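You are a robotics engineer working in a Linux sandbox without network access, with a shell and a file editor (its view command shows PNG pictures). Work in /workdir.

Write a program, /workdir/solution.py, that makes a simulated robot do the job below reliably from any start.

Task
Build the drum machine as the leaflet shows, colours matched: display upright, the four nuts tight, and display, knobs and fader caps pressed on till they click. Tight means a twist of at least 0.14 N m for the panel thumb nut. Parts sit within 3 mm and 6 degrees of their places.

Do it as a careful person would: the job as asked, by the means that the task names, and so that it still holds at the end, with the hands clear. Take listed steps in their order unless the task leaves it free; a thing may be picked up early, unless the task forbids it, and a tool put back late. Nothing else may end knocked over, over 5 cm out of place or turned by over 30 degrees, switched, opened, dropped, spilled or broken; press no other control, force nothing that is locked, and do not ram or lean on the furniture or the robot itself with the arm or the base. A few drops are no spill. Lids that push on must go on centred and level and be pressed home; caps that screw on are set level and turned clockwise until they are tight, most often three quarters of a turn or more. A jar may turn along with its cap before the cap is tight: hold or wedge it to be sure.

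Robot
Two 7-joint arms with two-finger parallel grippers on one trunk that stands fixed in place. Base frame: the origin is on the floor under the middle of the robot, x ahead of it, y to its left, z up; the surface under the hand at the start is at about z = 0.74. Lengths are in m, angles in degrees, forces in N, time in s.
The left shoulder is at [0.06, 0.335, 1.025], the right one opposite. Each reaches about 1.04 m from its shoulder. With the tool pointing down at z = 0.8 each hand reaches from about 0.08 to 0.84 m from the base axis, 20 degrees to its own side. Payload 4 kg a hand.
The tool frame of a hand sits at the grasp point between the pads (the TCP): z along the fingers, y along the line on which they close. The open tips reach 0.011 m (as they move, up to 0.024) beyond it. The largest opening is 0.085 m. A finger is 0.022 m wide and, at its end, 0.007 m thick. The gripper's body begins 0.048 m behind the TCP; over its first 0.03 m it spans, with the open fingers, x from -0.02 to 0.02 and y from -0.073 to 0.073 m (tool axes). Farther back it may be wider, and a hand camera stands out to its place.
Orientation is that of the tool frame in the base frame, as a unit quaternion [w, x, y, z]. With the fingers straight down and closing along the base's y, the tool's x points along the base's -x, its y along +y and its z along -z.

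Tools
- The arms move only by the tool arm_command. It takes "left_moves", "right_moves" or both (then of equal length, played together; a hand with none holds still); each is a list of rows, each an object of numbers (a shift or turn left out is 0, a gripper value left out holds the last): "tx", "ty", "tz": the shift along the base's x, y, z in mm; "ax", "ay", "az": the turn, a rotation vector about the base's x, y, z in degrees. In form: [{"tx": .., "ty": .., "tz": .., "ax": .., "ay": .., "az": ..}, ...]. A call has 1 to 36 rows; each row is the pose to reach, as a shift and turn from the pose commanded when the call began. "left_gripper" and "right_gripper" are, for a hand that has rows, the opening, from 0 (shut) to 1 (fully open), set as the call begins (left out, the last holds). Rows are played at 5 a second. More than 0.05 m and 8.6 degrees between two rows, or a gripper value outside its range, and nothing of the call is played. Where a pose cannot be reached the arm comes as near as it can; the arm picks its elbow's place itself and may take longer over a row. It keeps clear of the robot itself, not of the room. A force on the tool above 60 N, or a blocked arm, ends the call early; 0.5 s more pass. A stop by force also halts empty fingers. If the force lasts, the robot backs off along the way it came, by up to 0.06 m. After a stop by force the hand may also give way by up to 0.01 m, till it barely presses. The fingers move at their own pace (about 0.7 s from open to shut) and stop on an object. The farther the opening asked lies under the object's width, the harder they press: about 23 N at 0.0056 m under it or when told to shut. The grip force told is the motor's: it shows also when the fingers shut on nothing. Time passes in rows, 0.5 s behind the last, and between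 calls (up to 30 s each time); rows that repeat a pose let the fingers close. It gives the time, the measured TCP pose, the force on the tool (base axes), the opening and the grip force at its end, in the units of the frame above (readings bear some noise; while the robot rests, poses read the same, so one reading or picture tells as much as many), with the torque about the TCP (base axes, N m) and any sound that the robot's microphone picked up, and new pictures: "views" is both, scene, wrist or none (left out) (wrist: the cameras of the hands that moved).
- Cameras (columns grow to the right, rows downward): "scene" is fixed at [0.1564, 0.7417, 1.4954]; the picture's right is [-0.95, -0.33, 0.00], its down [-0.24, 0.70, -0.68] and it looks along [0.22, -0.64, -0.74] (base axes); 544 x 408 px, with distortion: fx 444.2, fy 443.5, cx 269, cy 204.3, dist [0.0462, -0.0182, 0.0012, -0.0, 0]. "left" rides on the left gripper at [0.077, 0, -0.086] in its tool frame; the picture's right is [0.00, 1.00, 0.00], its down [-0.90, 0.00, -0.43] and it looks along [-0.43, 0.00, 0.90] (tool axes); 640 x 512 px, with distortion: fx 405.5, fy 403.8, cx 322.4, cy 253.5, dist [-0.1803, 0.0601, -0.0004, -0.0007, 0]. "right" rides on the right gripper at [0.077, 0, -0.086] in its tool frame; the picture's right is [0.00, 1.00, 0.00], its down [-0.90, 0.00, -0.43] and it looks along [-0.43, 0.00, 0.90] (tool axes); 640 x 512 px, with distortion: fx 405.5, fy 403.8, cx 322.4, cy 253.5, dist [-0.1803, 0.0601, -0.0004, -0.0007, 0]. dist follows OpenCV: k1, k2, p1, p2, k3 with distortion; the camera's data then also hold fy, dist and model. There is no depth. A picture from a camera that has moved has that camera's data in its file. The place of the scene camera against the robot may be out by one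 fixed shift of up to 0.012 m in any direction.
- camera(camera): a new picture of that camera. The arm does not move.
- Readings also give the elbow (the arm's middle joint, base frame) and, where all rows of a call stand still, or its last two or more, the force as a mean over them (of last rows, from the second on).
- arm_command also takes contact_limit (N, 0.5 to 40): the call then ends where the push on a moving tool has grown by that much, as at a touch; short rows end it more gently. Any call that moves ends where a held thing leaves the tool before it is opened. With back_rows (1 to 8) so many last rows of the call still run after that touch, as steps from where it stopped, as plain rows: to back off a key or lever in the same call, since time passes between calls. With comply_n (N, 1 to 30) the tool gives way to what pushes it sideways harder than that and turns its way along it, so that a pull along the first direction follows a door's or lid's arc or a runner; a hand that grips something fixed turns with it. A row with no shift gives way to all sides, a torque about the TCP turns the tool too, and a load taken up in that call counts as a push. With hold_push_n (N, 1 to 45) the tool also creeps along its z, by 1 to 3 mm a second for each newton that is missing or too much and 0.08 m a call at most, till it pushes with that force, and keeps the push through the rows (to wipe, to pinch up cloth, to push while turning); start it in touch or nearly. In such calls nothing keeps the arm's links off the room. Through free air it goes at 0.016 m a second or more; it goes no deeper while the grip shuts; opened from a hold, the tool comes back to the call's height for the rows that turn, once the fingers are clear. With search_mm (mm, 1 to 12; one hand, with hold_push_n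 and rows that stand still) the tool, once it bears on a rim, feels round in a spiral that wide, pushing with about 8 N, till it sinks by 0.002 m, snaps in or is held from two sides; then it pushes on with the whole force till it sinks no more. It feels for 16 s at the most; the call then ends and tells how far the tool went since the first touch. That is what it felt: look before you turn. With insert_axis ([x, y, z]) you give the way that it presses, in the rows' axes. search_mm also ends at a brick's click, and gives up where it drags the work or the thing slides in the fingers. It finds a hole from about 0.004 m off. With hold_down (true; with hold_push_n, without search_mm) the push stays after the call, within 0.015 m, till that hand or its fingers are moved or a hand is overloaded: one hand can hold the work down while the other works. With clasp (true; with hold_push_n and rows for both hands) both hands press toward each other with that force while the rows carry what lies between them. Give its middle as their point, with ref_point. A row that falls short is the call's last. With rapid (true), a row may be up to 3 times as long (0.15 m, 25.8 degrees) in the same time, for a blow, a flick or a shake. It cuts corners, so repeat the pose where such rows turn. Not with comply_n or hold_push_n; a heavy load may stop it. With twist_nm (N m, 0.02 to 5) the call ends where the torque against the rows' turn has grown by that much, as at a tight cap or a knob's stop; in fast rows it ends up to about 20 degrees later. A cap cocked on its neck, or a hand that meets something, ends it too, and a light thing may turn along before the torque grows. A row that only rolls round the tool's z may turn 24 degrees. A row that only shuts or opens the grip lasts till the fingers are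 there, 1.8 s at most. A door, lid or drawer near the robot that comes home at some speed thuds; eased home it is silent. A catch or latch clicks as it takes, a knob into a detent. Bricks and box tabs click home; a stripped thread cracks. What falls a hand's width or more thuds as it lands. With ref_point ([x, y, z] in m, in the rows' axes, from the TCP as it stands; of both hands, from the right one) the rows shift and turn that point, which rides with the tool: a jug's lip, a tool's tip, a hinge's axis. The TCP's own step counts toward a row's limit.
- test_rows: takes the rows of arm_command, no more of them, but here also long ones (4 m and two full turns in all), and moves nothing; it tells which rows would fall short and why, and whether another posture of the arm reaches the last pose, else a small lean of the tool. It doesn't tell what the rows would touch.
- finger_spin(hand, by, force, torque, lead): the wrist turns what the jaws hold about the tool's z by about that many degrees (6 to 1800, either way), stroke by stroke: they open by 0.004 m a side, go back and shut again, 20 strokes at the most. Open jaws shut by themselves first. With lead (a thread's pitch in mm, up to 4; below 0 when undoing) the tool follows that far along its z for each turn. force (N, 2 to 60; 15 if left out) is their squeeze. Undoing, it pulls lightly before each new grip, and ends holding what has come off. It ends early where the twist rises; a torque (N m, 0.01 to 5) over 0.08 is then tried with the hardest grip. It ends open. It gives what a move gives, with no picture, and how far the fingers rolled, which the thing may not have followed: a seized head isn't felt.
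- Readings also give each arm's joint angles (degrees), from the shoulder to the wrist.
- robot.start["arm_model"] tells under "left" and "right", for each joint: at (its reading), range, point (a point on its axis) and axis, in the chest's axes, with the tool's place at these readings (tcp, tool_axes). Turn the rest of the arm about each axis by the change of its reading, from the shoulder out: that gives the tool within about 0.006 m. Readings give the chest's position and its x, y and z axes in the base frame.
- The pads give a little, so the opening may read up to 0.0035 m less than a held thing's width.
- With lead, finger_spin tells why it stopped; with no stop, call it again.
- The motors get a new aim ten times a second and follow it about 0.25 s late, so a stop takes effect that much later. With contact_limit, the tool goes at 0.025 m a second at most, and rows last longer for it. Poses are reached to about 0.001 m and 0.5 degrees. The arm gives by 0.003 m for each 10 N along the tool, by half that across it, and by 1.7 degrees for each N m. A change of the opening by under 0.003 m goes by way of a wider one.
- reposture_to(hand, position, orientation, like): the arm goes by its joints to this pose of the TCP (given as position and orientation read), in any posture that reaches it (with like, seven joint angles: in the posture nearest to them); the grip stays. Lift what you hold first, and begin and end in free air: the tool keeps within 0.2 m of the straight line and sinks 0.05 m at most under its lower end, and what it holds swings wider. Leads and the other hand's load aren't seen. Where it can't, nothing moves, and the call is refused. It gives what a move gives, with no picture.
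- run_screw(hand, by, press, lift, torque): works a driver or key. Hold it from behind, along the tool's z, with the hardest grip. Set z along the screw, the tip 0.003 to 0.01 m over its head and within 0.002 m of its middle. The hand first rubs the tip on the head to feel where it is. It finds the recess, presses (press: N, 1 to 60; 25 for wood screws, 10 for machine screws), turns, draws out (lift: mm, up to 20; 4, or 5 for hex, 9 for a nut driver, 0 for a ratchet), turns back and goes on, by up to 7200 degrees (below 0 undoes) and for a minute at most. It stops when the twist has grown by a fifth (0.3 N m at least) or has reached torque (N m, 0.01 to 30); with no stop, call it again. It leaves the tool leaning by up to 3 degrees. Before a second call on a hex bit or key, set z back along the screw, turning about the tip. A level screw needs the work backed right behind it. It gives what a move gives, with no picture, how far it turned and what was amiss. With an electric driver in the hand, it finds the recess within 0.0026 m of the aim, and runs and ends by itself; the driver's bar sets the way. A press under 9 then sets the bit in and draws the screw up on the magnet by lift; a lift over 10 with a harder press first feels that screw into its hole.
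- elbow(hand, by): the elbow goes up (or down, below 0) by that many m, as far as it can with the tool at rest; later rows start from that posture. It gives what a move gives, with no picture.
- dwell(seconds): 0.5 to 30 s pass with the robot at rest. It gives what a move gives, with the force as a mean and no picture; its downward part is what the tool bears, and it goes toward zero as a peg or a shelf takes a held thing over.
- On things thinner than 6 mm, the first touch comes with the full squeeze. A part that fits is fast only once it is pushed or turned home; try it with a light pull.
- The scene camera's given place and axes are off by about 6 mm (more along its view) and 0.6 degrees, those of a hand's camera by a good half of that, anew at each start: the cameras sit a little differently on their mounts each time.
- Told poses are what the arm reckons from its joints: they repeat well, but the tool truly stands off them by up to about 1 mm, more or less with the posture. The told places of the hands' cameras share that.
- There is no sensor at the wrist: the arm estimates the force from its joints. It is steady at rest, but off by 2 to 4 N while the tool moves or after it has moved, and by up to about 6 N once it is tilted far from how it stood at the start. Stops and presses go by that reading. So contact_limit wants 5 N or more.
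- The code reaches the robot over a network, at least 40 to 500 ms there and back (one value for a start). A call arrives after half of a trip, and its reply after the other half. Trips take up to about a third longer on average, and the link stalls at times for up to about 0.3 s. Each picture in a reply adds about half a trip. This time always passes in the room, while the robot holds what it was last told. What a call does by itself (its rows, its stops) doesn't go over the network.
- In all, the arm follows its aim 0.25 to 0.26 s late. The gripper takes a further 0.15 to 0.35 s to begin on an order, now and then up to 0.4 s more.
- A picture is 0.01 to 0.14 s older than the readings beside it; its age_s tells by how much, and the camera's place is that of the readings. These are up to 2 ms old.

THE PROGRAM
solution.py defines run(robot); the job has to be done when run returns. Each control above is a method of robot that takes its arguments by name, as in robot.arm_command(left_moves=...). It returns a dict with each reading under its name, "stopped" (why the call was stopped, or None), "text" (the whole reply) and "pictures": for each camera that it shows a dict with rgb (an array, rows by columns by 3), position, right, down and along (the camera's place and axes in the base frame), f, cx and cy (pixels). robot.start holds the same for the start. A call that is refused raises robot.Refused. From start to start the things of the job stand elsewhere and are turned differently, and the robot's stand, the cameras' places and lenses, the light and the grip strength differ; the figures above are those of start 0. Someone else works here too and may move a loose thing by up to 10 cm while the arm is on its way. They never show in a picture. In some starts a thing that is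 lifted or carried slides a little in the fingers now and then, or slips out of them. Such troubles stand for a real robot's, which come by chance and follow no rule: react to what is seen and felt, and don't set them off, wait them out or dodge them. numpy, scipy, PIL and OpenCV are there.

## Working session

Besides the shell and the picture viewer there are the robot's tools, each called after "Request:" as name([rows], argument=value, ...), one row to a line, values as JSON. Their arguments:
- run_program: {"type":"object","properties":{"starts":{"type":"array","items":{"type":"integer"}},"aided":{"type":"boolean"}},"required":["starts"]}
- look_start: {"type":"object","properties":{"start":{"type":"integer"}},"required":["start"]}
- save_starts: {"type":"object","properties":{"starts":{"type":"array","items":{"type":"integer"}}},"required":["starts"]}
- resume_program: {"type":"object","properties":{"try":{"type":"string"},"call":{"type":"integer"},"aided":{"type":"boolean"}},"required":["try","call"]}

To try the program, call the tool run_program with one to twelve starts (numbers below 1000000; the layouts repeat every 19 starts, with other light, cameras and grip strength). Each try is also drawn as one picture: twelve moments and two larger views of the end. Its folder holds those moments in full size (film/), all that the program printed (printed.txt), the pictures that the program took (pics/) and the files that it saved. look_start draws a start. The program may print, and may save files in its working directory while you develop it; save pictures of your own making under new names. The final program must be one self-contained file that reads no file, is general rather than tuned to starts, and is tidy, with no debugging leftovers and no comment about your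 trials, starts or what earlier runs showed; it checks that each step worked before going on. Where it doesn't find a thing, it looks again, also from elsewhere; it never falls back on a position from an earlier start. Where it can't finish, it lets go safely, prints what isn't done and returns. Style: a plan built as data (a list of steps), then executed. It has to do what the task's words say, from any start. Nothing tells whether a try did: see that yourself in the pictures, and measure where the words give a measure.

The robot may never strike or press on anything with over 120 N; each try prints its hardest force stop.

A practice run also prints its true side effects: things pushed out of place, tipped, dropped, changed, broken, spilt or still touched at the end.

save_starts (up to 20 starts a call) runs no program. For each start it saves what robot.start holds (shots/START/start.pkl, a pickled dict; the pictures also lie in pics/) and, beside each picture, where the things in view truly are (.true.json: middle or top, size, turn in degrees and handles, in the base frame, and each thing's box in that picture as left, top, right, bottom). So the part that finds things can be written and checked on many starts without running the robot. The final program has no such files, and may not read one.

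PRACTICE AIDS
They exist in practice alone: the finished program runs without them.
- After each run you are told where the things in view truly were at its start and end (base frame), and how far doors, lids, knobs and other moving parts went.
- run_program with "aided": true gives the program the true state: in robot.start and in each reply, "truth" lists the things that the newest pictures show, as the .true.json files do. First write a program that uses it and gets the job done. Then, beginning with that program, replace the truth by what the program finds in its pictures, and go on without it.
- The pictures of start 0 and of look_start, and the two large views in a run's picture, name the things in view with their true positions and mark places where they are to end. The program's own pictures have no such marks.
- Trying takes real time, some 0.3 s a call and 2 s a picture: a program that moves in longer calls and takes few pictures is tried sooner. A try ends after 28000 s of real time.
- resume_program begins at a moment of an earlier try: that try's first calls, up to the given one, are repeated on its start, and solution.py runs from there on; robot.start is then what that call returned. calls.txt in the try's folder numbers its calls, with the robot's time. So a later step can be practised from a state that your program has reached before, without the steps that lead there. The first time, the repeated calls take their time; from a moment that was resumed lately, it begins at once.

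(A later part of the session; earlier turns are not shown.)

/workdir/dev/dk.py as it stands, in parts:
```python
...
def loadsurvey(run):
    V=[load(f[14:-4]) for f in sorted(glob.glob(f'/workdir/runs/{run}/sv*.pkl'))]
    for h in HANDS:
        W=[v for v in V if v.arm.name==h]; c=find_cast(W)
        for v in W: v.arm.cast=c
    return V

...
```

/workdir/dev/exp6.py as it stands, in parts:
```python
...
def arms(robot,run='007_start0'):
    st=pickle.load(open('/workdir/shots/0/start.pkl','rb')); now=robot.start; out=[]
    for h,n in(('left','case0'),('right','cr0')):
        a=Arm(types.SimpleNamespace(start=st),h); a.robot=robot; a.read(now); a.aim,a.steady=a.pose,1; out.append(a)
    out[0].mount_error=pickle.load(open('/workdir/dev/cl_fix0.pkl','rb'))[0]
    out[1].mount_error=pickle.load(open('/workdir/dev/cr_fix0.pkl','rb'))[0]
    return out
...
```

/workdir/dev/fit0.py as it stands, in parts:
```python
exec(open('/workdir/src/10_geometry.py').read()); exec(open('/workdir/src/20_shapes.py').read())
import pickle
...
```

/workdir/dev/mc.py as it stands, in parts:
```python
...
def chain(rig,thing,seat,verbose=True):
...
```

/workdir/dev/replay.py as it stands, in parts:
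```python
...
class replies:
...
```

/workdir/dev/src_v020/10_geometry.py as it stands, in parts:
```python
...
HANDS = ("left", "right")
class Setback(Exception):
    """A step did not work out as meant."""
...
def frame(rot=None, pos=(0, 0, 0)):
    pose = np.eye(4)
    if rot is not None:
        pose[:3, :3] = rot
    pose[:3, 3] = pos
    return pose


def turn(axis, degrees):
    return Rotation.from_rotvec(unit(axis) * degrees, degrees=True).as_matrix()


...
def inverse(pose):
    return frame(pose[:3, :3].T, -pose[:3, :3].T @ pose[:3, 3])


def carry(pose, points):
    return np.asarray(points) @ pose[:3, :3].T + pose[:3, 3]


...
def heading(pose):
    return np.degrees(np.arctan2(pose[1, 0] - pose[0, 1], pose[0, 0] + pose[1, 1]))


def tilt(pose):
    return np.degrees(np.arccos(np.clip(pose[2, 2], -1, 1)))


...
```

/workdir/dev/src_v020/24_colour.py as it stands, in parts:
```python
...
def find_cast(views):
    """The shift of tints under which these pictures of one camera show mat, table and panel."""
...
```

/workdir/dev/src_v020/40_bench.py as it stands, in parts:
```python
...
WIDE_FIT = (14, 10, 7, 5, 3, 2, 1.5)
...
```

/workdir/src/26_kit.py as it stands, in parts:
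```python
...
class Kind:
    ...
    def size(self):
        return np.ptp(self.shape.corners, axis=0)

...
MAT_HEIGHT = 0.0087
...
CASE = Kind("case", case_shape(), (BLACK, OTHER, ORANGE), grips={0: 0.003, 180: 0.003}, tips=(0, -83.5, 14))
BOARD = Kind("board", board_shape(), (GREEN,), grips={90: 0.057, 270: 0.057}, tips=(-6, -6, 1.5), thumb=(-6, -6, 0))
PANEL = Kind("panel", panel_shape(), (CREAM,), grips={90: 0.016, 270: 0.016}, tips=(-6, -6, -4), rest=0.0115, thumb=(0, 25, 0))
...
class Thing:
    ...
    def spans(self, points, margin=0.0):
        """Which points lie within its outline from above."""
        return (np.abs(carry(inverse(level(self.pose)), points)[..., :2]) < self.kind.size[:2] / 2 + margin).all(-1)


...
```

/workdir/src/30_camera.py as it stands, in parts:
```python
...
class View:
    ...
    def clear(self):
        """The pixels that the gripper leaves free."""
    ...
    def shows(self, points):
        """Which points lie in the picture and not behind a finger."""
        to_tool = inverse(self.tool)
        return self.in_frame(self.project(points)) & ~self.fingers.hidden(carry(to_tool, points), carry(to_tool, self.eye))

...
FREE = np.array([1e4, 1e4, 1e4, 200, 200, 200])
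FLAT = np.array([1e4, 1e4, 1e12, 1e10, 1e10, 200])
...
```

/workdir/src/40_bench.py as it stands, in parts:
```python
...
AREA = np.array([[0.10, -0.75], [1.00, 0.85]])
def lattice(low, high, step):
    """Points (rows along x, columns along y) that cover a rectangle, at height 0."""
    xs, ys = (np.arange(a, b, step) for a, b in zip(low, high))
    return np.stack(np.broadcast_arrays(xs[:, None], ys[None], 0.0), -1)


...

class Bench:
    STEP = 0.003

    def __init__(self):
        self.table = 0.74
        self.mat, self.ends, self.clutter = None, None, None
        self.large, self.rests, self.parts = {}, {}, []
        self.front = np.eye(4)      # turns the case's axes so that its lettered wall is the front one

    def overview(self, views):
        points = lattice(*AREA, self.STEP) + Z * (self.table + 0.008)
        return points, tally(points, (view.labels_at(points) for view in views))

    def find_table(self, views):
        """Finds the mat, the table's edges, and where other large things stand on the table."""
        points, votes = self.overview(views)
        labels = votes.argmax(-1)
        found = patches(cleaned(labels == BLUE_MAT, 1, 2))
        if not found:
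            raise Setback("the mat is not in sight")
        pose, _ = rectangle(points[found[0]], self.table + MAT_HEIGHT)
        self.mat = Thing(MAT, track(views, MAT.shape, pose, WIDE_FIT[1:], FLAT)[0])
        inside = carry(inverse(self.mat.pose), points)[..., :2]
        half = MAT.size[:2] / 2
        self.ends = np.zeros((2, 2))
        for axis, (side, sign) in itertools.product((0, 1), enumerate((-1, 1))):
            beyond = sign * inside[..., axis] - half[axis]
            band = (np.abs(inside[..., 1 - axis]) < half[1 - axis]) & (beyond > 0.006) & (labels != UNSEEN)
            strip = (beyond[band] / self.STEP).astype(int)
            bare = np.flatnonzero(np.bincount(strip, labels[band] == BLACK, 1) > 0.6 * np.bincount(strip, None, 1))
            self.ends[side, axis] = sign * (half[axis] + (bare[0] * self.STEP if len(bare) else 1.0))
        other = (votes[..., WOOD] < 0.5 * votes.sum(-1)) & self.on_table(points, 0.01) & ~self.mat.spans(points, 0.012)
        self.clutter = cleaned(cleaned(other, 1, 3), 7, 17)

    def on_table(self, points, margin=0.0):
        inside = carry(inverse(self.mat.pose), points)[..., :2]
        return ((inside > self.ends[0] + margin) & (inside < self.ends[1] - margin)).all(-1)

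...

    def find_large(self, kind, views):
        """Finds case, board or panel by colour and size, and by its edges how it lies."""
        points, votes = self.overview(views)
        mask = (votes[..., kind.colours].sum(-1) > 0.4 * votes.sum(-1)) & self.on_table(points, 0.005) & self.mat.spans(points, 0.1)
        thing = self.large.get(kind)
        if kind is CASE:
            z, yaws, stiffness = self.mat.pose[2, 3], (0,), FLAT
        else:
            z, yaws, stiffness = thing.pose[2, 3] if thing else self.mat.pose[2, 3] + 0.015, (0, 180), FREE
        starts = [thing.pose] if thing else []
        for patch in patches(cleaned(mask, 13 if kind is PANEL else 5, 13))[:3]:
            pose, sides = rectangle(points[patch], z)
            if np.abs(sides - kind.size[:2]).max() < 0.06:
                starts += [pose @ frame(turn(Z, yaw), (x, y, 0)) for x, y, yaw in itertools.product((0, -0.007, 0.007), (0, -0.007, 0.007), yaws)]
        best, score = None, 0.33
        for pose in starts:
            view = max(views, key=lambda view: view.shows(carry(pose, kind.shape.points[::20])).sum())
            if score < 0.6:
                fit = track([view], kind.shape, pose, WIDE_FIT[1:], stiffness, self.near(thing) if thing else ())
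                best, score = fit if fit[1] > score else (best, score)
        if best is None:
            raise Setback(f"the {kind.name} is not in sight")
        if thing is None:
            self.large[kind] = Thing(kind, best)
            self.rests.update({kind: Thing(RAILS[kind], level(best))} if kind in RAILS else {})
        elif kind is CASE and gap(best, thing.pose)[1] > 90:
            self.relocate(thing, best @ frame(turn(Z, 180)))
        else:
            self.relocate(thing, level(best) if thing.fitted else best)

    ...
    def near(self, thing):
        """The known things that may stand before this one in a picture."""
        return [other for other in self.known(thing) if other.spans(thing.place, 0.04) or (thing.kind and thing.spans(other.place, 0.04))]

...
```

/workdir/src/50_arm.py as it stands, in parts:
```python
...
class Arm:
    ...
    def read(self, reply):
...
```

```bash
cd /workdir; cat dev/mock.py dev/mk.sh; cat dev/mc2.py
```

```text
import sys,time,pickle,glob,types,os
os.environ['OMP_NUM_THREADS']=os.environ['OPENBLAS_NUM_THREADS']='1'
for _f in sorted(glob.glob('/workdir/src/*.py')): exec(compile(open(_f).read(),_f,'exec'))
cv2.setNumThreads(1)
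RGB={RED:(200,35,30),ORANGE:(235,115,25),YELLOW:(240,205,30),GREEN:(25,140,62),BLUE:(30,80,210),BLACK:(27,27,29),CREAM:(197,189,165),WOOD:(183,163,122),BLUE_MAT:(115,133,148)}
DARK,WHITE=(12,12,12),(225,225,220)
def mark(o,z,c): return (Solid(o,z-.06,z+.06),c)
def skinned(kind,col):
    S=[(s,RGB[col]) for s in kind.shape.solids]
    if kind is NUT: S+=[mark(circle(5.4),z,(70,55,10)) for z in (0,12.8)]
    if kind is KNOB: S+=[mark(circle(6.5),0,tuple(c//3 for c in RGB[col]))]
    if kind is CAP: S+=[mark(oblong(11,2),15,WHITE)]
    if kind is DISPLAY: S+=[mark(oblong(30.2,2.5,0,-8),17.2,WHITE),mark(oblong(28,13,0,1.5),17.2,(45,22,22)),mark(oblong(22.6,7.6),0,DARK)]
    if kind is CASE:
        S=[(s,(120,65,25) if i<2 else (170,150,80) if i>6 else (45,45,48)) for i,(s,c) in enumerate(S)]
        S+=[(Solid(oblong(2,.2,x,-85),12,20),WHITE) for x in range(-108,-27,5)]
    if kind is BOARD: S=[S[0]]+[(s,(40,40,40) if i<4 else (150,150,150)) for i,(s,c) in enumerate(S[1:])]+[mark(circle(6,*at),0,DARK) for at in POSTS.values()]
    if kind is PANEL:
        S=[S[0]]+[(s,(150,150,155)) for s,c in S[1:]]
        for at in SHAFTS.values(): S+=[(Solid(circle(25.8,*at),0,.03),DARK),(Solid(circle(21.2,*at),0,.05),RGB[CREAM]),mark(circle(9,*at),.02,DARK)]
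        S+=[mark(o,0,(60,70,70)) for o in [circle(5.2,*at) for at in POSTS.values()]+[oblong(28.1,28.1,*at) for at in STEMS]+[oblong(38.4,24.4,*HEADER)]+[oblong(5.4,47.5,x,-28) for x,_ in LEVERS.values()]]
    return S
class Body:
    def __init__(s,kind,col,pose,skin_=None):
        s.kind,s.col,s.pose=kind,col,pose; s.skin=skin_ or skinned(kind,col); s.solids=kind.shape.solids if kind else [x for x,_ in s.skin]
        s.seat=None; s.home=False; s.turns=0; s.hitable=True
        s.points=skin(s.solids,.002 if kind in SMALL_KINDS else .004) if kind in SMALL_KINDS+(BOARD,PANEL,CASE) else np.zeros((0,3))
    def depth(s,P):
        Q=carry(inverse(s.pose),P); lo,hi=Q.min(0),Q.max(0); d=-1
        for x in s.solids:
            if (x.corners.max(0)>lo).all() and (x.corners.min(0)<hi).all(): d=max(d,x.depth(Q).max())
        return d
class Refused(Exception): pass
def heightmap(bodies,c,r):
    n=int(2*r/.0005); Hm=np.full((n,n),.74,np.float32); low=c[:2]-r
    for C in sorted((carry(o.pose,x.corners) for o in bodies for x in o.solids),key=lambda C:C[:,2].max()):
        cv2.fillConvexPoly(Hm,cv2.convexHull((16*(C[:,1::-1]-low[::-1])/.0005).astype(np.int32)),float(C[:,2].max()),shift=4)
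    return lambda P:Hm[tuple(np.clip(((P[:,:2]-low)/.0005).round().astype(int),0,n-1).T)]
def topple(b,others,rng):
    """lets the body sink to a local minimum of its height"""
    mid=b.kind.core; c=carry(b.pose,mid); R=b.pose[:3,:3]; under=heightmap(others,c,b.kind.size.max()*.7+.03); P=b.points-mid; big=b.kind in RAILS
    def z(c,R): Q=P@R.T+np.r_[c[:2],0]; return (under(Q)-Q[:,2]).max()
    best=z(c,R)
    for step in np.repeat([8,5,3,1.5,.5],150):
        w=rng.normal(size=3)*[1,1,.1 if big else .5]; R2=turn(w,step*rng.random()*(.4 if big else 1))@R; d=rng.normal(size=3)*step*.00008; z2=z(c+d,R2)
        if z2<best-.35*np.linalg.norm(d[:2]): best,R,c=z2,R2,c+d
    b.pose=frame(R,np.r_[c[:2],best+.0001]-R@mid)
class Mock:
    Refused=Refused
    def __init__(s,seed,trouble=''):
        s.rng=r=np.random.default_rng(seed); s.trouble=trouble; s.t=0; s.pics=0; s.calls=0; s.sound=None
        st=pickle.load(open('/workdir/shots/0/start.pkl','rb')); s.st=st
        s.h={}
        for h in HANDS:
            a=Arm(types.SimpleNamespace(start=st),h); p=st['pictures'][h]
            K=np.array([[p['f'],0,p['cx']],[0,p['fy'],p['cy']],[0,0,1]]); uv=np.stack(np.meshgrid(np.arange(640.),np.arange(512.)),-1).reshape(-1,1,2)
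            f=cv2.undistortPointsIter(uv,K,p['dist'],None,None,(cv2.TERM_CRITERIA_COUNT,20,0))[:,0]
            s.h[h]=types.SimpleNamespace(a=a,cmd=a.pose,pose=a.pose,joints=a.joints,width=STROKE,held=None,rel=None,pic=p,view=View(p,a),rays=np.c_[f,np.ones(len(f))].reshape(512,640,3).astype(np.float32),
                err=nudge(np.eye(4),r.normal(size=6)*[.002,.002,.002,.004,.004,.004]),carry=0,bias=np.r_[r.normal(size=2)*.0008,0])
            s.h[h].cmd=s.h[h].pose=shift(*s.h[h].bias)@a.pose
        cx=[.53,.48,.60,.68][seed%4]; cy=r.uniform(-.03,.05); mx=cx-.064; R=turn(Z,-90); top=.7487
        s.mat=Body(MAT,BLUE_MAT,frame(R,(mx,cy,top)))
        table=Body(None,None,np.eye(4),[(Solid(oblong(800,1700,mx*1000-260+400,0),700,740),RGB[WOOD])])
        leaf=Body(None,None,np.eye(4),[(Solid(oblong(6,300,cx*1000+200,200),740,960,oblong(6,300,cx*1000+280,200)),(215,215,212))])
        s.case=Body(CASE,BLACK,frame(turn(Z,-90+r.uniform(-4,4)+180*(seed%5==3)),(cx,cy,top)))
        s.board=Body(BOARD,GREEN,frame(R,(cx+.02,cy+.29,.763))); s.panel=Body(PANEL,CREAM,frame(R,(cx+.017,cy-.29,.764)))
        s.fixed=[table,s.mat,leaf]+[Body(RAILS[b.kind],WOOD,b.pose.copy()) for b in (s.board,s.panel)]
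        s.parts=[]; s.bodies=s.fixed+[s.case,s.board,s.panel]
        want=[(PAD,c) for c in (RED,ORANGE,YELLOW)*2]+[(DISPLAY,BLACK)]+[(NUT,YELLOW)]*4+[(KNOB,c) for c in SHAFTS]+[(CAP,BLACK)]*3
        odd={6:turn(X,90) if seed%2 else None,7:turn(X,90),8:turn(X,180) if seed%3==0 else None,12:turn(X,90) if seed%3==1 else None}
        for i,(k,c) in enumerate(want):
            b=Body(k,c,None)
            for _ in range(999):
                y=cy+.42-i*.047+r.uniform(-.1,.1); x=r.uniform(max(.24,mx-.21),cx-.115)
                if i==7 and seed%2==0: x,y=cx+.127,cy+.04
                b.pose=frame(turn(Z,r.uniform(0,360))@(odd.get(i) if odd.get(i) is not None else np.eye(3)),(x,y,.76))
                if k is PAD and abs(x-(mx-.164))<.012: b.pose=frame(turn(Y,-20)@b.pose[:3,:3],(mx-.164-.004,y,.76))
                elif abs(x-(mx-.164))<.024: continue
                if all(np.linalg.norm(o.pose[:2,3]-b.pose[:2,3])>(.05 if PAD in(k,o.kind) or DISPLAY in (k,o.kind) else .034) for o in s.parts) and abs(y-cy)<.44: break
            s.fall(b); s.parts.append(b); s.bodies.append(b)
        s.start=s.reply(None,[]); s.start['arm_model']=st['arm_model']; s.start['pictures']={h:dict(st['pictures'][h],position=np.array(st['pictures'][h]['position'])+s.h[h].bias) for h in HANDS}
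    def seats(s,b):
        base={BOARD:(s.case,[(0,0,14)]),PANEL:(s.case,[(0,0,29)]),PAD:(s.board,[(*a,0) for a in STEMS]),DISPLAY:(s.board,[(*HEADER,0)]),NUT:(s.case,[(*a,29) for a in POSTS.values()]),KNOB:(s.board,[(*a,15) for a in SHAFTS.values()]),CAP:(s.board,[(*a,15) for a in LEVERS.values()])}.get(b.kind)
        for at in base[1] if base else ():
            P=base[0].pose@shift(*np.array(at)*MM); off=inverse(P)@b.pose
            if np.linalg.norm(off[:2,3])<(.0012 if not s.search else .003) and tilt(off)<5 and (b.kind.turns is None or min(abs((heading(off)-t+90)%180-90) for t in b.kind.turns)<(4 if b.kind in SMALL_KINDS else .6)): return P,off[2,3]
        return None,None
    search=False
    def fall(s,b):
        b.pose=shift(z=.03)@b.pose
        for step in (.002,.0001):
            while max(o.depth(carry(b.pose,b.points)-Z*step) for o in s.bodies if o is not b)<0 and b.pose[2,3]>.7: b.pose=shift(z=-step)@b.pose
    def topple(s,b): topple(b,[o for o in s.bodies if o is not b],s.rng); b.seat=None
    def settle(s,b):
        P,z=s.seats(b)
        if P is not None and z<.016:
            b.seat=P; b.pose=frame(level(b.pose)[:3,:3],P[:3,3]+Z*(0 if b.home or b.kind is PANEL else b.kind.rest)); return
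        R=b.pose[:3,:3]; up=R[2]; c=carry(b.pose,b.kind.middle)
        if b.kind.turns is None and abs(up[2])<.7: n=unit(up*[1,1,0])
        else: k=2 if b.kind.turns is None else np.abs(up).argmax(); n=np.eye(3)[k]*np.sign(up[k])
        ax=np.cross(R@n,Z); R=turn(ax,np.degrees(np.arcsin(np.linalg.norm(ax))))@R
        b.pose=frame(R,c-R@b.kind.middle-Z*.02); s.fall(b)
    def render(s,H):
        cam=H.pose@H.a.mount@H.err; img=np.full((512,640,3),22,np.float32); zb=np.full((512,640),9,np.float32)
        fingers=Body(None,None,H.pose,[(x,(70,70,72) if i%4<2 else (20,20,22)) for i,x in enumerate(finger_shape(H.width).solids)])
        for b in s.bodies+[fingers]:
            T=inverse(b.pose)@cam; Ti=inverse(T)
            for x,col in b.skin:
                C=carry(Ti,x.corners)
                if C[:,2].max()<.01: continue
                if x.radius>.045 or C[:,2].min()<.01: box=(0,0,640,512)
                else:
                    q=C[:,:2]/C[:,2:]
                    if (q.min(0)>1.05).any() or (q.max(0)<-1.05).any(): continue
                    u=H.view.pixels(np.c_[np.clip(q,-1.05,1.05),np.ones(len(q))]); box=np.clip(np.r_[u.min(0)-6,u.max(0)+6],0,[640,512,640,512]).astype(int)
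                sl=np.s_[box[1]:box[3],box[0]:box[2]]
                if not zb[sl].size: continue
                rate=np.tensordot((x.normals@T[:3,:3]).astype(np.float32),H.rays[sl],(1,2)); room=(x.offsets-x.normals@T[:3,3]).astype(np.float32)
                t=room[:,None,None]/np.where(rate==0,1e-9,rate); tin=np.where(rate<0,t,-9); en=tin.max(0); hit=(en<np.where(rate>0,t,9).min(0))&(en>0)&(en<zb[sl])
                if hit.any():
                    shade=.68+.32*np.clip(x.normals@b.pose[:3,:3].T@unit([.3,.2,1]),-.3,1)
                    img[sl][hit]=shade[tin[:,hit].argmax(0)][:,None]*col; zb[sl][hit]=en[hit]
        img=np.clip(cv2.GaussianBlur(img,(0,0),.8)+s.rng.normal(0,1.5,img.shape),0,255).astype(np.uint8)
        told=H.pose@H.a.mount; s.pics+=1; s.last=img
        return dict(H.pic,rgb=img,position=told[:3,3],right=told[:3,0],down=told[:3,1],along=told[:3,2])
    def reply(s,stop,views):
        s.t+=.85; s.calls+=1
        r={'stopped':stop,'text':(f'heard: {s.sound}\n' if s.sound else '')+(stop or ''),'time':s.t,'chest position':s.st['chest position'],'chest axes':s.st['chest axes'],'pictures':{h:s.render(s.h[h]) for h in views}}; s.sound=None
        for h,H in s.h.items():
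            x,y,z,w=Rotation.from_matrix(H.pose[:3,:3]).as_quat()
            r.update({h+'_position':(H.pose[:3,3]-H.bias).tolist(),h+'_orientation':[w,x,y,z],h+'_joint angles':list(H.joints),h+'_contact_force':[0,0,0],h+'_grip_width':H.width})
        return r
    def hits(s,H,pose):
        pts=carry(pose,np.concatenate(finger_skins(round(H.width/MM)))); b=H.held
        if pts[:,2].min()>.83 and pts[:,0].max()<s.case.pose[0,3]+.19: return None
        for o in s.bodies:
            if o is not b and not(o is s.panel and abs(H.width-.02)<.008 and np.linalg.norm(carry(inverse(o.pose),pose[:3,3])[:2]+.006)<.003) and o.depth(pts)>.0004: return f'fingers on {o.kind.name if o.kind else "table/leaflet"}'
        if b:
            b.pose=pose@H.rel; P,z=s.seats(b)
            if P is not None: return 'seat' if z<(0 if b.home else b.kind.rest)-(.001 if b.kind is PANEL else 0) else None
            for o in s.bodies:
                if o is not b and b is not s.case and max(o.depth(carry(b.pose,b.points)),b.depth(carry(o.pose,o.points)) if len(o.points) else -1)>.0004: return f'{b.kind.name} on {o.kind.name if o.kind else "table"}'
    def put(s,H,pose):
        H.pose=pose
        if H.held: H.held.pose=pose@H.rel
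    def grip(s,H,w):
        s.t+=.5
        if w>H.width:
            H.width=w
            if H.held: b,H.held=H.held,None; b is s.case or s.settle(b)
            hit=s.hits(H,H.pose)
            if hit: print(f'!! [{s.t:.0f}] opening: {hit}')
        elif not H.held:
            for b in s.bodies[:4:-1]:
                Q=carry(inverse(H.pose)@b.pose,b.points); Q=Q[(abs(Q[:,0])<.011)&(Q[:,2]<tip_reach(H.width-.008))&(Q[:,2]>-.01)&(abs(Q[:,1])<H.width/2)]
                if b is s.panel: Q=Q[abs(Q[:,1])<.0085]
                if len(Q) and np.ptp(Q[:,1])>w:
                    H.width=.0155 if b is s.panel else np.ptp(Q[:,1]); H.held=b; H.carry=0
                    H.rel=shift(y=0 if b is s.panel else -(Q[:,1].max()+Q[:,1].min())/2)@inverse(H.pose)@b.pose; s.put(H,H.pose); return
            H.width=w
    def arm_command(s,**k):
        h='left' if 'left_moves' in k else 'right'; H=s.h[h]; rows=k[h+'_moves']; assert 1<=len(rows)<=36
        if h+'_gripper' in k and abs(k[h+'_gripper']*STROKE-H.width)>1e-4: s.grip(H,k[h+'_gripper']*STROKE)
        start=last=H.cmd; stop=None
        if 'hold_push_n' in k:
            s.t+=1.6; b=H.held
            if b and 'search_mm' in k:
                s.search=True; P,z=s.seats(b); s.search=False; s.t+=6
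                if P is not None: s.put(H,shift(*(P-b.pose)[:2,3])@H.pose)
            for _ in range(160):
                if s.hits(H,H.pose@shift(z=.0002)): break
                s.put(H,H.pose@shift(z=.0002))
            s.put(H,H.pose)
            b=b or next((o for o in s.parts if o.seat is not None and np.linalg.norm((o.pose-H.pose)[:2,3])<.005),None)
            if b and b.kind.push and not b.home and s.seats(b)[0] is not None and k['hold_push_n']>(18 if 'weak' in s.trouble else 10):
                b.home=True; s.sound='snap'; s.put(H,H.pose@shift(z=b.kind.rest))
                if not H.held: b.pose=shift(z=-b.kind.rest)@b.pose
            H.cmd=H.pose if 'search_mm' in k else H.pose@shift(z=.0005*k['hold_push_n']); H.lag=inverse(H.cmd)@H.pose; return s.reply(None,[])
        if len(rows)==1 and h+'_gripper' in k and not any(abs(v)>1e-6 for v in rows[0].values()): s.t+=.2; return s.reply(None,[h] if k.get('views') else [])
        last=H.pose if gap(H.pose,H.cmd)[0]>.002 else last; lagged=gap(H.pose,H.cmd)[0]>.002
        for n,r in enumerate(rows):
            v=[r['ax'],r['ay'],r['az']]; pose=frame(turn(v,np.linalg.norm(v))@start[:3,:3],start[:3,3]+np.array([r['tx'],r['ty'],r['tz']])*MM); d,a=gap(last,pose)
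            assert d<(.07 if lagged else .0501) and a<(24 if last[:3,2]@pose[:3,2]>1-1e-6 else 8.6),(d,a)
            s.t+=max(.2,d/.025 if 'contact_limit' in k else 0)
            if H.a.stretch(pose)>.734: print(f'!! [{s.t:.0f}] out of reach {H.a.stretch(pose):.3f}')
            m=int(d/(.0005 if 'contact_limit' in k else .012))+1
            for j in range(m):
                p=blend(last,pose,(j+1)/m); hit=s.hits(H,p) if d>1e-6 or a>1e-3 else None
                if hit and p[2,3]<H.pose[2,3]+1e-5:
                    s.put(H,H.pose); stop=None if 'contact_limit' in k and gap(H.pose,pose)[0]<.0025 and n==len(rows)-1 else 'force'
                    if hit!='seat': print(f'{"  " if "contact_limit" in k else "!!"} [{s.t:.0f}] {hit} at',np.round(p[:3,3],3))
                    break
                s.put(H,p)
            else:
                b=H.held
                if b and b.kind is NUT and b.seat is not None and s.seats(b)[0] is not None:
                    b.turns+=heading(inverse(last)@pose)
                    if b.turns>2180: b.home=True; stop='the twist rose'; print('!! own stroke hit the end'); break
                last=pose
                if b and d>.02 and pose[2,3]>.82:
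                    if 'slip' in s.trouble and s.rng.random()<.03: H.rel=shift(x=s.rng.normal()*.002,z=s.rng.uniform(0,.004))@H.rel@frame(turn(H.rel[1,:3],s.rng.normal()*(6 if b.kind in SMALL_KINDS else 2))); print(f'** [{s.t:.0f}] slip {b.kind.name}')
                    if 'big' in s.trouble and b.kind in RAILS and s.rng.random()<.12:
                        H.held=None; H.width=0; b.pose=shift(*s.rng.normal(size=2)*.004,-.03)@b.pose@frame(turn(Z,s.rng.normal()*4)); s.topple(b); print(f'** [{s.t:.0f}] drop {b.kind.name} at',np.round(b.pose[:3,3],3),round(tilt(b.pose))); stop='the held thing left the tool'; break
                    if 'drop' in s.trouble and s.rng.random()<(.06 if 'many' in s.trouble else .012) and b.kind in SMALL_KINDS:
                        H.held=None; H.width=0; b.pose=shift(*s.rng.normal(size=2)*.01,-.03)@b.pose@frame(turn(s.rng.normal(size=3),s.rng.uniform(0,70))); s.topple(b); print(f'** [{s.t:.0f}] drop {b.kind.name} at',np.round(b.pose[:3,3],3),round(tilt(b.pose))); stop='the held thing left the tool'; break
                continue
            break
        H.cmd=H.pose if stop else pose
        q=H.a.solve(H.pose[:3,3],H.pose[:3,2])
        if q: H.joints=np.r_[q[0][:6],H.a.side*heading(inverse(q[1])@H.pose)]
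        if 'move' in s.trouble and len(rows)>8 and not H.held and s.rng.random()<.06 and s.t>120:
            b=min((o for o in s.parts if o.seat is None),key=lambda o:np.linalg.norm((o.pose-H.pose)[:2,3]),default=None)
            for _ in range(50 if b else 0):
                P=shift(*s.rng.uniform(-.07,.07,2))@b.pose
                if .25<P[0,3]<s.case.pose[0,3]-.12 and all(np.linalg.norm((o.pose-P)[:2,3])>.05 for o in s.parts): b.pose=P; s.fall(b); print(f'** [{s.t:.0f}] moved {b.kind.name}'); break
        return s.reply(stop,[h] if k.get('views') else [])
    def reposture_to(s,hand,position,orientation,like):
        H=s.h[hand]; w,x,y,z=orientation; s.put(H,frame(Rotation.from_quat([x,y,z,w]).as_matrix(),position+H.bias)); s.t+=np.abs(like-H.joints).max()/30; H.cmd=H.pose; H.joints=np.array(like); print(f'   [{s.t:.0f}] reposture'); return s.reply(None,[])
    def finger_spin(s,hand,by,force,torque,lead):
        H=s.h[hand]; s.grip(H,0); b=H.held; s.t+=30; stop=None
        if b and s.seats(b)[0] is not None:
            b.turns+=by
            if b.turns>2180: b.home=True; stop='the twist at the wrist rose'
        s.grip(H,H.width+.009); H.cmd=H.pose; return s.reply(stop,[])
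    def verdict(s):
        bad=[b.kind.name for b in [s.board,s.panel]+s.parts if b.seat is None or ((b.kind.push or b.kind is NUT) and not b.home) or (b.kind.turns==(0,) and gap(b.pose,b.seat)[1]>6)]
        print(f'END t={s.t:.0f} calls={s.calls} pics={s.pics} cpu={time.process_time():.0f} bad={bad}')
if __name__=='__main__':
    m=Mock(int(sys.argv[1]),' '.join(sys.argv[2:]))
    if 'v' in sys.argv:
        exec(open('/workdir/dev/trace.py').read())
    try: run(m,None,f'/workdir/view/log_{" ".join(sys.argv[1:])}.txt') if 'v' in sys.argv else run(m)
    finally: m.verdict(); cv2.imwrite(f'/workdir/view/m{sys.argv[1]}.png',m.last[:,:,::-1])
#!/bin/bash
# mk.sh "seed opts" "seed opts" : run mocks two at a time, show the notable lines
cd /workdir; printf '%s\n' "$@" | xargs -P2 -I{} sh -c 'timeout 1500 python3 -u dev/mock.py {} > "view/m_{}.txt" 2>&1'
for a in "$@"; do echo "== $a"; grep -v '^\[' "view/m_$a.txt" | grep -v reposture | cut -c1-150 | tail -${N:-25}; echo "repostures $(grep -c reposture "view/m_$a.txt")"; done
from mc import *
rng=np.random.default_rng(int(sys.argv[2])); run=sys.argv[1]
rig=loadrig(run); B=rig.bench; deck=B.deck
seats={PAD:(BOARD,(16,-50,0)),DISPLAY:(BOARD,(*HEADER,0)),NUT:(PANEL,(112,-72,0)),KNOB:(PANEL,(*SHAFTS[GREEN],0)),CAP:(PANEL,(*LEVERS['middle'],0))}
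for p in B.parts:
    if p.fitted and p.kind is PAD:
        p.pose=min((B.large[BOARD].pose@shift(x*MM,y*MM) for x,y in STEMS),key=lambda P:gap(P,p.pose)[0])
B.parts=[p for p in B.parts if p.fitted]
others=[types.SimpleNamespace(pose=t.pose,solids=t.kind.shape.solids) for t in [B.mat,*B.rests.values(),*B.known()]]
for n in range(int(sys.argv[3])):
    kind=rng.choice([PAD,PAD,DISPLAY] if deck.kind is BOARD else [NUT,KNOB,CAP])
    where=n%3
    at=carry(deck.pose,np.r_[rng.uniform(-1,1,2)*[.12,.08],0]) if where==0 else carry(deck.pose,np.r_[rng.uniform(-1,1,2)*[.16,.13],0]) if where==1 else np.r_[rng.uniform(.29,.6),rng.uniform(-.45,.45),0]
    b=Body(kind,kind.colours[0],frame(Rotation.random(random_state=rng).as_matrix() if n%2 else turn(rng.normal(size=3),rng.uniform(0,40))@turn(Z,rng.uniform(0,360)),(*at[:2],.85))); topple(b,others,rng)
    t=Thing(kind,squared_up(kind,b.pose),kind.colours[0]); B.parts.append(t); base,s=seats[kind]
    out=chain(rig,t,B.large[base].pose@shift(*np.array(s)*MM)); B.parts.remove(t)
    print('ok  ' if 'seat' in out[-1] else 'FAIL',len(out),kind.name,np.round(carry(inverse(deck.pose),t.place)*1e3).astype(int).tolist(),f't{tilt(t.pose):.0f}',ps(t.pose),out,flush=True)
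```

```bash
cd /workdir; cp -r src dev/src_v021
python3 - <<'E'
import re
def sub(path, old, new, count=1):
    s=open(path).read(); assert s.count(old)>=1, (path, old); assert count!=1 or s.count(old)==1,(path,old,s.count(old)); open(path,'w').write(s.replace(old,new))
sub('src/10_geometry.py','''    return frame(pose[:3, :3].T, -pose[:3, :3].T @ pose[:3, 3])''','''    return np.linalg.inv(pose)''')
sub('src/40_bench.py','''class Bench:
    STEP = 0.003
''','''def footprints(kind, points, share):
    """The few poses in which a large thing's outline holds most of its colour, and least of it lies round about."""
    step = points[1, 0, 0] - points[0, 0, 0]
    offsets = lattice([-56 * step] * 2, [56.5 * step] * 2, step)
    yaws, scores = np.arange(-180, 0, 3), []
    for yaw in yaws:
        beyond = (np.abs(offsets @ turn(Z, yaw))[..., :2] - kind.size[:2] / 2).max(-1)
        inner, ring = beyond < 0, (beyond >= 0) & (beyond < 0.03)
        scores.append(cv2.filter2D(share, -1, (inner / inner.sum() - 0.6 * ring / ring.sum()).astype(np.float32)))
    score, yaw = np.max(scores, 0), yaws[np.argmax(scores, 0)]
    for _ in range(3):
        cell = np.unravel_index(score.argmax(), score.shape)
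        yield frame(turn(Z, yaw[cell]), points[cell])
        score[np.linalg.norm(points - points[cell], axis=-1) < 0.06] = -1


class Bench:
    STEP = 0.003
''')
sub('src/40_bench.py','''    def overview(self, views):
        points = lattice(*AREA, self.STEP) + Z * (self.table + 0.008)
''','''    def overview(self, views, z):
        points = lattice(*AREA, self.STEP) + Z * z
''')
sub('src/40_bench.py','''        points, votes = self.overview(views)
        labels = votes.argmax(-1)''','''        points, votes = self.overview(views, self.table + MAT_HEIGHT)
        labels = votes.argmax(-1)''')
s=open('src/40_bench.py').read()
a=s.index('    def find_large'); b=s.index('        if thing is None:\n            self.large[kind]')
s=s[:a]+'''    def find_large(self, kind, views):
        """Finds case, board or panel by colour and size, and by its edges how it lies."""
        thing, rise = self.large.get(kind), 0.015 * (kind is CASE)
        z = thing.pose[2, 3] if thing else self.mat.pose[2, 3] + 0.015 - rise
        points, votes = self.overview(views, z + rise)
        share = votes[..., kind.colours].sum(-1) / votes.sum(-1) * (self.on_table(points, 0.005) & self.mat.spans(points, 0.1))
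        nudges = list(itertools.product((0, -0.005, 0.005), (0, -0.005, 0.005), (0,) if kind is CASE else (0, 180)))
        starts = (pose @ frame(turn(Z, yaw), (x, y, -rise)) for pose in footprints(kind, points, share) for x, y, yaw in nudges)
        best, score = None, 0.45
        for pose in itertools.chain([thing.pose] if thing else [], starts):
            view = max(views, key=lambda view: view.shows(carry(pose, kind.shape.points[::20])).sum())
            fit = track([view], kind.shape, pose, WIDE_FIT[1:], FLAT if kind is CASE else FREE, self.near(thing) if thing else ())
            best, score = fit if fit[1] > score else (best, score)
            if score > 0.6:
                break
        if best is None:
            raise Setback(f"the {kind.name} is not in sight")
'''+s[b:]
open('src/40_bench.py','w').write(s)
E
cat > dev/t_large.py <<'E'
from replay import *
import time
_t=track; LOG=[]
def track(*a,**k):
    r=_t(*a,**k); LOG.append(r[1]); return r
import dk; dk.track=track
def survey(run):
    if run[:3]<'020': return loadsurvey(run)
    R=replies(run); arms={h:Arm(types.SimpleNamespace(start=R[0]),h) for h in HANDS}; V=[]
    for n in range(1,30):
        r=R[n]
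        if isinstance(r,str): continue
        for h in r['pictures']:
            arms[h].read(r); V.append(arms[h].view())
        if len(V)==8: break
    for h in HANDS:
        W=[v for v in V if v.arm.name==h]; c=find_cast(W)
        for v in W: v.arm.cast=c
    return V
if __name__=='__main__':
  for run in sys.argv[1:]:
    V=survey(run); b=Bench(); b.find_table(V); out=[]
    for k in (BOARD,PANEL,CASE):
        LOG.clear(); t=time.time()
        try: b.find_large(k,V); T=b.large[k].pose; out.append(f"{k.name} {np.round(T[:3,3]*1e3).astype(int).tolist()} h{heading(T):.0f} t{tilt(T):.1f} s{max(LOG):.2f}/{len(LOG)} {time.time()-t:.1f}s")
        except Setback as e: out.append(f'{k.name} NONE {max(LOG):.2f}')
    print(run,' | '.join(out),flush=True)
E
cd dev; ls ../runs | grep -E '^0(18|19|20|21)' | xargs -n 11 -P2 python3 t_large.py
```

```text
018_start1 board [499, 229, 763] h-90 t0.2 s0.81/1 0.9s | panel [497, -351, 764] h-90 t0.5 s0.91/1 0.9s | case [481, -62, 749] h-90 t0.0 s0.71/1 0.9s
019_start7 board [552, 429, 763] h-90 t0.3 s0.72/1 0.9s | panel [545, -147, 765] h-90 t0.2 s0.93/1 0.8s | case [532, 139, 749] h-90 t0.0 s0.56/27 3.0s
018_start3 board [600, 281, 763] h-90 t0.6 s0.74/1 0.9s | panel [596, -298, 764] h-90 t0.3 s0.96/1 0.8s | case [621, 6, 749] h-95 t0.0 s0.60/1 0.8s
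019_start0 board [550, 333, 764] h-90 t0.1 s0.81/1 0.8s | panel [550, -250, 765] h-90 t0.4 s0.94/1 0.8s | case [533, 40, 749] h-90 t0.0 s0.67/7 1.4s
019_start8 board [599, 431, 766] h-90 t0.4 s0.74/1 0.8s | panel [598, -148, 763] h-90 t0.0 s0.95/1 0.8s | case [590, 126, 749] h-92 t0.0 s0.48/27 3.0s
019_start9 board [626, 426, 763] h-90 t0.4 s0.70/1 0.9s | panel [624, -146, 772] h-90 t0.6 s0.97/1 0.8s | case [605, 136, 749] h-90 t0.0 s0.66/1 0.9s
019_start11 board [517, 276, 763] h-89 t2.0 s0.67/1 0.9s | panel [523, -305, 760] h-89 t0.3 s0.96/1 0.9s | case NONE 0.40
020_start0 board [551, 333, 764] h-90 t0.2 s0.81/1 0.9s | panel [550, -250, 765] h-90 t0.4 s0.95/1 0.8s | case [533, 40, 749] h-90 t0.0 s0.69/7 1.2s
019_start12 board [657, 447, 762] h-89 t0.4 s0.80/1 0.8s | panel [662, -137, 763] h-88 t0.1 s0.90/1 0.8s | case [642, 157, 749] h-89 t0.0 s0.80/1 0.9s
019_start13 board [601, 274, 759] h-90 t0.5 s0.81/1 0.9s | panel [596, -298, 761] h-90 t0.4 s0.91/1 0.8s | case [582, -16, 749] h-90 t0.0 s0.74/1 0.8s
020_start10 board [704, 281, 765] h-90 t0.5 s0.85/1 0.8s | panel [694, -301, 765] h-90 t0.2 s0.96/1 0.8s | case [687, -10, 749] h-90 t0.0 s0.54/27 3.0s
019_start15 board [552, 380, 761] h-90 t0.2 s0.77/1 0.9s | panel [547, -198, 768] h-90 t0.2 s0.86/1 0.9s | case [532, 90, 749] h-90 t0.0 s0.67/1 0.9s
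020_start3 board [603, 284, 762] h-90 t0.3 s0.74/1 0.9s | panel [597, -298, 760] h-90 t0.3 s0.96/1 0.8s | case [624, 10, 749] h-95 t0.0 s0.58/27 3.2s
019_start2 board [610, 389, 754] h-89 t0.3 s0.82/1 0.9s | panel [614, -188, 768] h-89 t0.5 s0.94/1 0.9s | case [595, 103, 749] h-90 t0.0 s0.54/27 3.2s
020_start8 board [598, 431, 766] h-90 t0.6 s0.73/1 0.9s | panel [599, -148, 763] h-90 t0.2 s0.95/1 0.8s | case [590, 126, 749] h-92 t0.0 s0.49/27 3.0s
019_start4 board [553, 433, 756] h-90 t0.5 s0.81/1 0.8s | panel [545, -149, 772] h-90 t0.3 s0.91/1 0.8s | case [535, 141, 749] h-90 t0.0 s0.59/27 2.9s
021_start22 board [602, 279, 764] h-90 t0.1 s0.83/1 0.9s | panel [597, -301, 757] h-90 t0.3 s0.86/1 0.9s | case [621, 2, 749] h-95 t0.0 s0.75/1 0.8s
021_start27 board [601, 431, 764] h-90 t0.1 s0.77/1 0.9s | panel [596, -153, 765] h-90 t0.2 s0.98/1 0.9s | case [592, 126, 749] h-91 t0.0 s0.69/1 0.9s
019_start5 board [552, 379, 764] h-90 t0.5 s0.79/1 0.9s | panel [542, -194, 763] h-90 t0.6 s0.89/1 0.9s | case [527, 96, 749] h-91 t0.0 s0.53/27 3.1s
021_start34 board [550, 378, 760] h-90 t0.5 s0.68/1 0.9s | panel [544, -200, 763] h-90 t0.3 s0.91/1 0.8s | case NONE 0.40
019_start6 board [499, 280, 767] h-90 t0.4 s0.81/1 0.9s | panel [500, -298, 772] h-90 t0.2 s0.91/1 0.8s | case [478, -12, 749] h-90 t0.0 s0.58/27 2.9s
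021_start36 board [553, 378, 760] h-90 t0.6 s0.81/1 0.9s | panel [544, -198, 759] h-90 t0.5 s0.96/1 0.8s | case [528, 92, 749] h-90 t0.0 s0.52/27 3.1s
```

```bash
cd /workdir; sed -i 's/best, score = None, 0.45/best, score = None, 0.33/' src/40_bench.py
cat > dev/ed.py <<'E'
def sub(path, old, new):
    path='/workdir/src/'+path
    s=open(path).read(); assert s.count(old)==1,(path,old,s.count(old)); open(path,'w').write(s.replace(old,new))
def between(path, a, b, new):
    path='/workdir/src/'+path
    s=open(path).read(); assert s.count(a)==1,(a,s.count(a)); i=s.index(a); j=s.index(b,i) if b else len(s); open(path,'w').write(s[:i]+new+s[j:])
E
cd dev; python3 t_large.py 019_start11 021_start34; grep -n "REFUSED\|fell short\|reposture" ../runs/02[01]*/log.txt | cut -c1-260 | head -60
```

```text
019_start11 board [517, 276, 763] h-89 t2.0 s0.67/1 0.9s | panel [523, -305, 760] h-89 t0.3 s0.96/1 0.8s | case [502, -13, 749] h-89 t0.0 s0.40/27 3.0s
021_start34 board [550, 378, 760] h-90 t0.5 s0.68/1 0.9s | panel [544, -200, 763] h-90 t0.3 s0.91/1 0.8s | case [528, 81, 749] h-91 t0.0 s0.40/27 3.1s
../runs/020_start0/log.txt:203:[1194 #255]     reposture left  [386.9, -17.4, 910.2] F [0.2, -1.8, -1.5] w 0.0184 []
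../runs/020_start0/log.txt:258:[1737 #325] !! SETBACK the arm fell short
../runs/020_start0/log.txt:261:[1750 #330] !! SETBACK the arm fell short
../runs/020_start0/log.txt:264:[1762 #335] !! SETBACK the arm fell short
../runs/020_start0/log.txt:267:[1775 #340] !! SETBACK the arm fell short
../runs/020_start0/log.txt:270:[1788 #345] !! SETBACK the arm fell short
../runs/020_start0/log.txt:273:[1800 #350] !! SETBACK the arm fell short
../runs/020_start10/log.txt:108:[515 #162]     reposture left  [443.3, 343.6, 901.2] F [-1.8, -0.8, -0.9] w 0.0851 []
../runs/020_start10/log.txt:111:[528 #168]     reposture left  [576.5, -23.0, 896.3] F [-0.5, 0.3, -0.4] w 0.026 []
../runs/020_start10/log.txt:123:[576 #182]     reposture right  [673.6, -73.2, 896.7] F [-0.1, 0.4, -0.4] w 0.022 []
../runs/020_start3/log.txt:104:[386 #126]     reposture right  [341.3, 107.7, 897.1] F [0.8, 0.5, 0.9] w 0.0851 []
../runs/020_start3/log.txt:110:[421 #139]     reposture right  [367.0, 38.0, 896.4] F [-0.9, -0.4, 0.6] w 0.0851 []
../runs/020_start3/log.txt:113:[437 #145]     reposture right  [419.0, 1.9, 895.1] F [-1.6, -0.5, 0.1] w 0.0 ['heard: thud', 'stopped (right hand): the held thing left the tool; the commanded pose is now the measured one']
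../runs/021_start22/log.txt:83:[385 #118]     reposture left  [381.2, 298.1, 896.4] F [-0.3, 0.8, 0.7] w 0.0848 []
../runs/021_start22/log.txt:95:[431 #132]     reposture right  [316.6, 142.6, 899.9] F [-2.1, 1.0, 0.2] w 0.0852 []
../runs/021_start22/log.txt:211:[1285 #370]     reposture right  [345.3, 168.1, 911.0] F [0.7, -1.2, -1.9] w 0.0852 []
../runs/021_start22/log.txt:347:[2193 #609] REFUSED arm_command row 11 steps farther than a row can; nothing moved
../runs/021_start22/log.txt:349:[2194 #611] REFUSED arm_command row 11 steps farther than a row can; nothing moved
../runs/021_start22/log.txt:351:[2195 #613] REFUSED arm_command row 11 steps farther than a row can; nothing moved
../runs/021_start22/log.txt:353:[2197 #615] REFUSED arm_command row 11 steps farther than a row can; nothing moved
../runs/021_start22/log.txt:355:[2198 #617] REFUSED arm_command row 11 steps farther than a row can; nothing moved
../runs/021_start22/log.txt:357:[2199 #619] REFUSED arm_command row 11 steps farther than a row can; nothing moved
../runs/021_start22/log.txt:359:[2200 #621] REFUSED arm_command row 11 steps farther than a row can; nothing moved
../runs/021_start22/log.txt:361:[2202 #623] REFUSED arm_command row 11 steps farther than a row can; nothing moved
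../runs/021_start22/log.txt:363:[2203 #625] REFUSED arm_command row 11 steps farther than a row can; nothing moved
../runs/021_start22/log.txt:365:[2204 #627] REFUSED arm_command row 11 steps farther than a row can; nothing moved
../runs/021_start22/log.txt:369:[2206 #629] REFUSED arm_command row 11 steps farther than a row can; nothing moved
../runs/021_start22/log.txt:371:[2207 #631] REFUSED arm_command row 11 steps farther than a row can; nothing moved
../runs/021_start22/log.txt:373:[2208 #633] REFUSED arm_command row 11 steps farther than a row can; nothing moved
../runs/021_start22/log.txt:375:[2210 #635] REFUSED arm_command row 11 steps farther than a row can; nothing moved
../runs/021_start22/log.txt:377:[2211 #637] REFUSED arm_command row 11 steps farther than a row can; nothing moved
../runs/021_start22/log.txt:379:[2212 #639] REFUSED arm_command row 11 steps farther than a row can; nothing moved
../runs/021_start22/log.txt:381:[2214 #641] REFUSED arm_command row 11 steps farther than a row can; nothing moved
../runs/021_start22/log.txt:383:[2215 #643] REFUSED arm_command row 11 steps farther than a row can; nothing moved
../runs/021_start22/log.txt:385:[2216 #645] REFUSED arm_command row 11 steps farther than a row can; nothing moved
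../runs/021_start22/log.txt:387:[2217 #647] REFUSED arm_command row 11 steps farther than a row can; nothing moved
../runs/021_start22/log.txt:390:[2219 #649] REFUSED arm_command row 11 steps farther than a row can; nothing moved
../runs/021_start27/log.txt:59:[654 #164] REFUSED reposture_to it found no way there; nothing moved
../runs/021_start27/log.txt:60:[654 #164] !! SETBACK reposture_to was refused: it found no way there; nothing moved
../runs/021_start27/log.txt:62:[657 #167] REFUSED reposture_to it found no way there; nothing moved
../runs/021_start27/log.txt:63:[657 #167] !! SETBACK reposture_to was refused: it found no way there; nothing moved
../runs/021_start27/log.txt:65:[659 #170] REFUSED reposture_to it found no way there; nothing moved
../runs/021_start27/log.txt:66:[659 #170] !! SETBACK reposture_to was refused: it found no way there; nothing moved
../runs/021_start27/log.txt:68:[662 #173] REFUSED reposture_to it found no way there; nothing moved
../runs/021_start27/log.txt:69:[662 #173] !! SETBACK reposture_to was refused: it found no way there; nothing moved
../runs/021_start27/log.txt:71:[665 #176] REFUSED reposture_to it found no way there; nothing moved
../runs/021_start27/log.txt:72:[665 #176] !! SETBACK reposture_to was refused: it found no way there; nothing moved
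../runs/021_start27/log.txt:74:[668 #179] REFUSED reposture_to it found no way there; nothing moved
../runs/021_start27/log.txt:75:[668 #179] !! SETBACK reposture_to was refused: it found no way there; nothing moved
../runs/021_start27/log.txt:77:[670 #182] REFUSED reposture_to it found no way there; nothing moved
../runs/021_start27/log.txt:78:[670 #182] !! SETBACK reposture_to was refused: it found no way there; nothing moved
../runs/021_start27/log.txt:80:[673 #185] REFUSED reposture_to it found no way there; nothing moved
../runs/021_start27/log.txt:81:[673 #185] !! SETBACK reposture_to was refused: it found no way there; nothing moved
../runs/021_start27/log.txt:83:[676 #188] REFUSED reposture_to it found no way there; nothing moved
../runs/021_start27/log.txt:84:[676 #188] !! SETBACK reposture_to was refused: it found no way there; nothing moved
../runs/021_start27/log.txt:86:[679 #191] REFUSED reposture_to it found no way there; nothing moved
../runs/021_start27/log.txt:87:[679 #191] !! SETBACK reposture_to was refused: it found no way there; nothing moved
../runs/021_start27/log.txt:130:[888 #256]     reposture left  [388.7, 429.5, 1071.1] F [0.5, -0.3, -0.3] w 0.0853 []
../runs/021_start34/log.txt:36:[225 #58]     reposture right  [525.6, 118.3, 896.7] F [1.1, -0.4, -1.1] w 0.026 []
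../runs/021_start34/log.txt:118:[597 #167]     reposture left  [376.7, 100.2, 910.8] F [-0.5, 0.0, -0.6] w 0.0853 []
```

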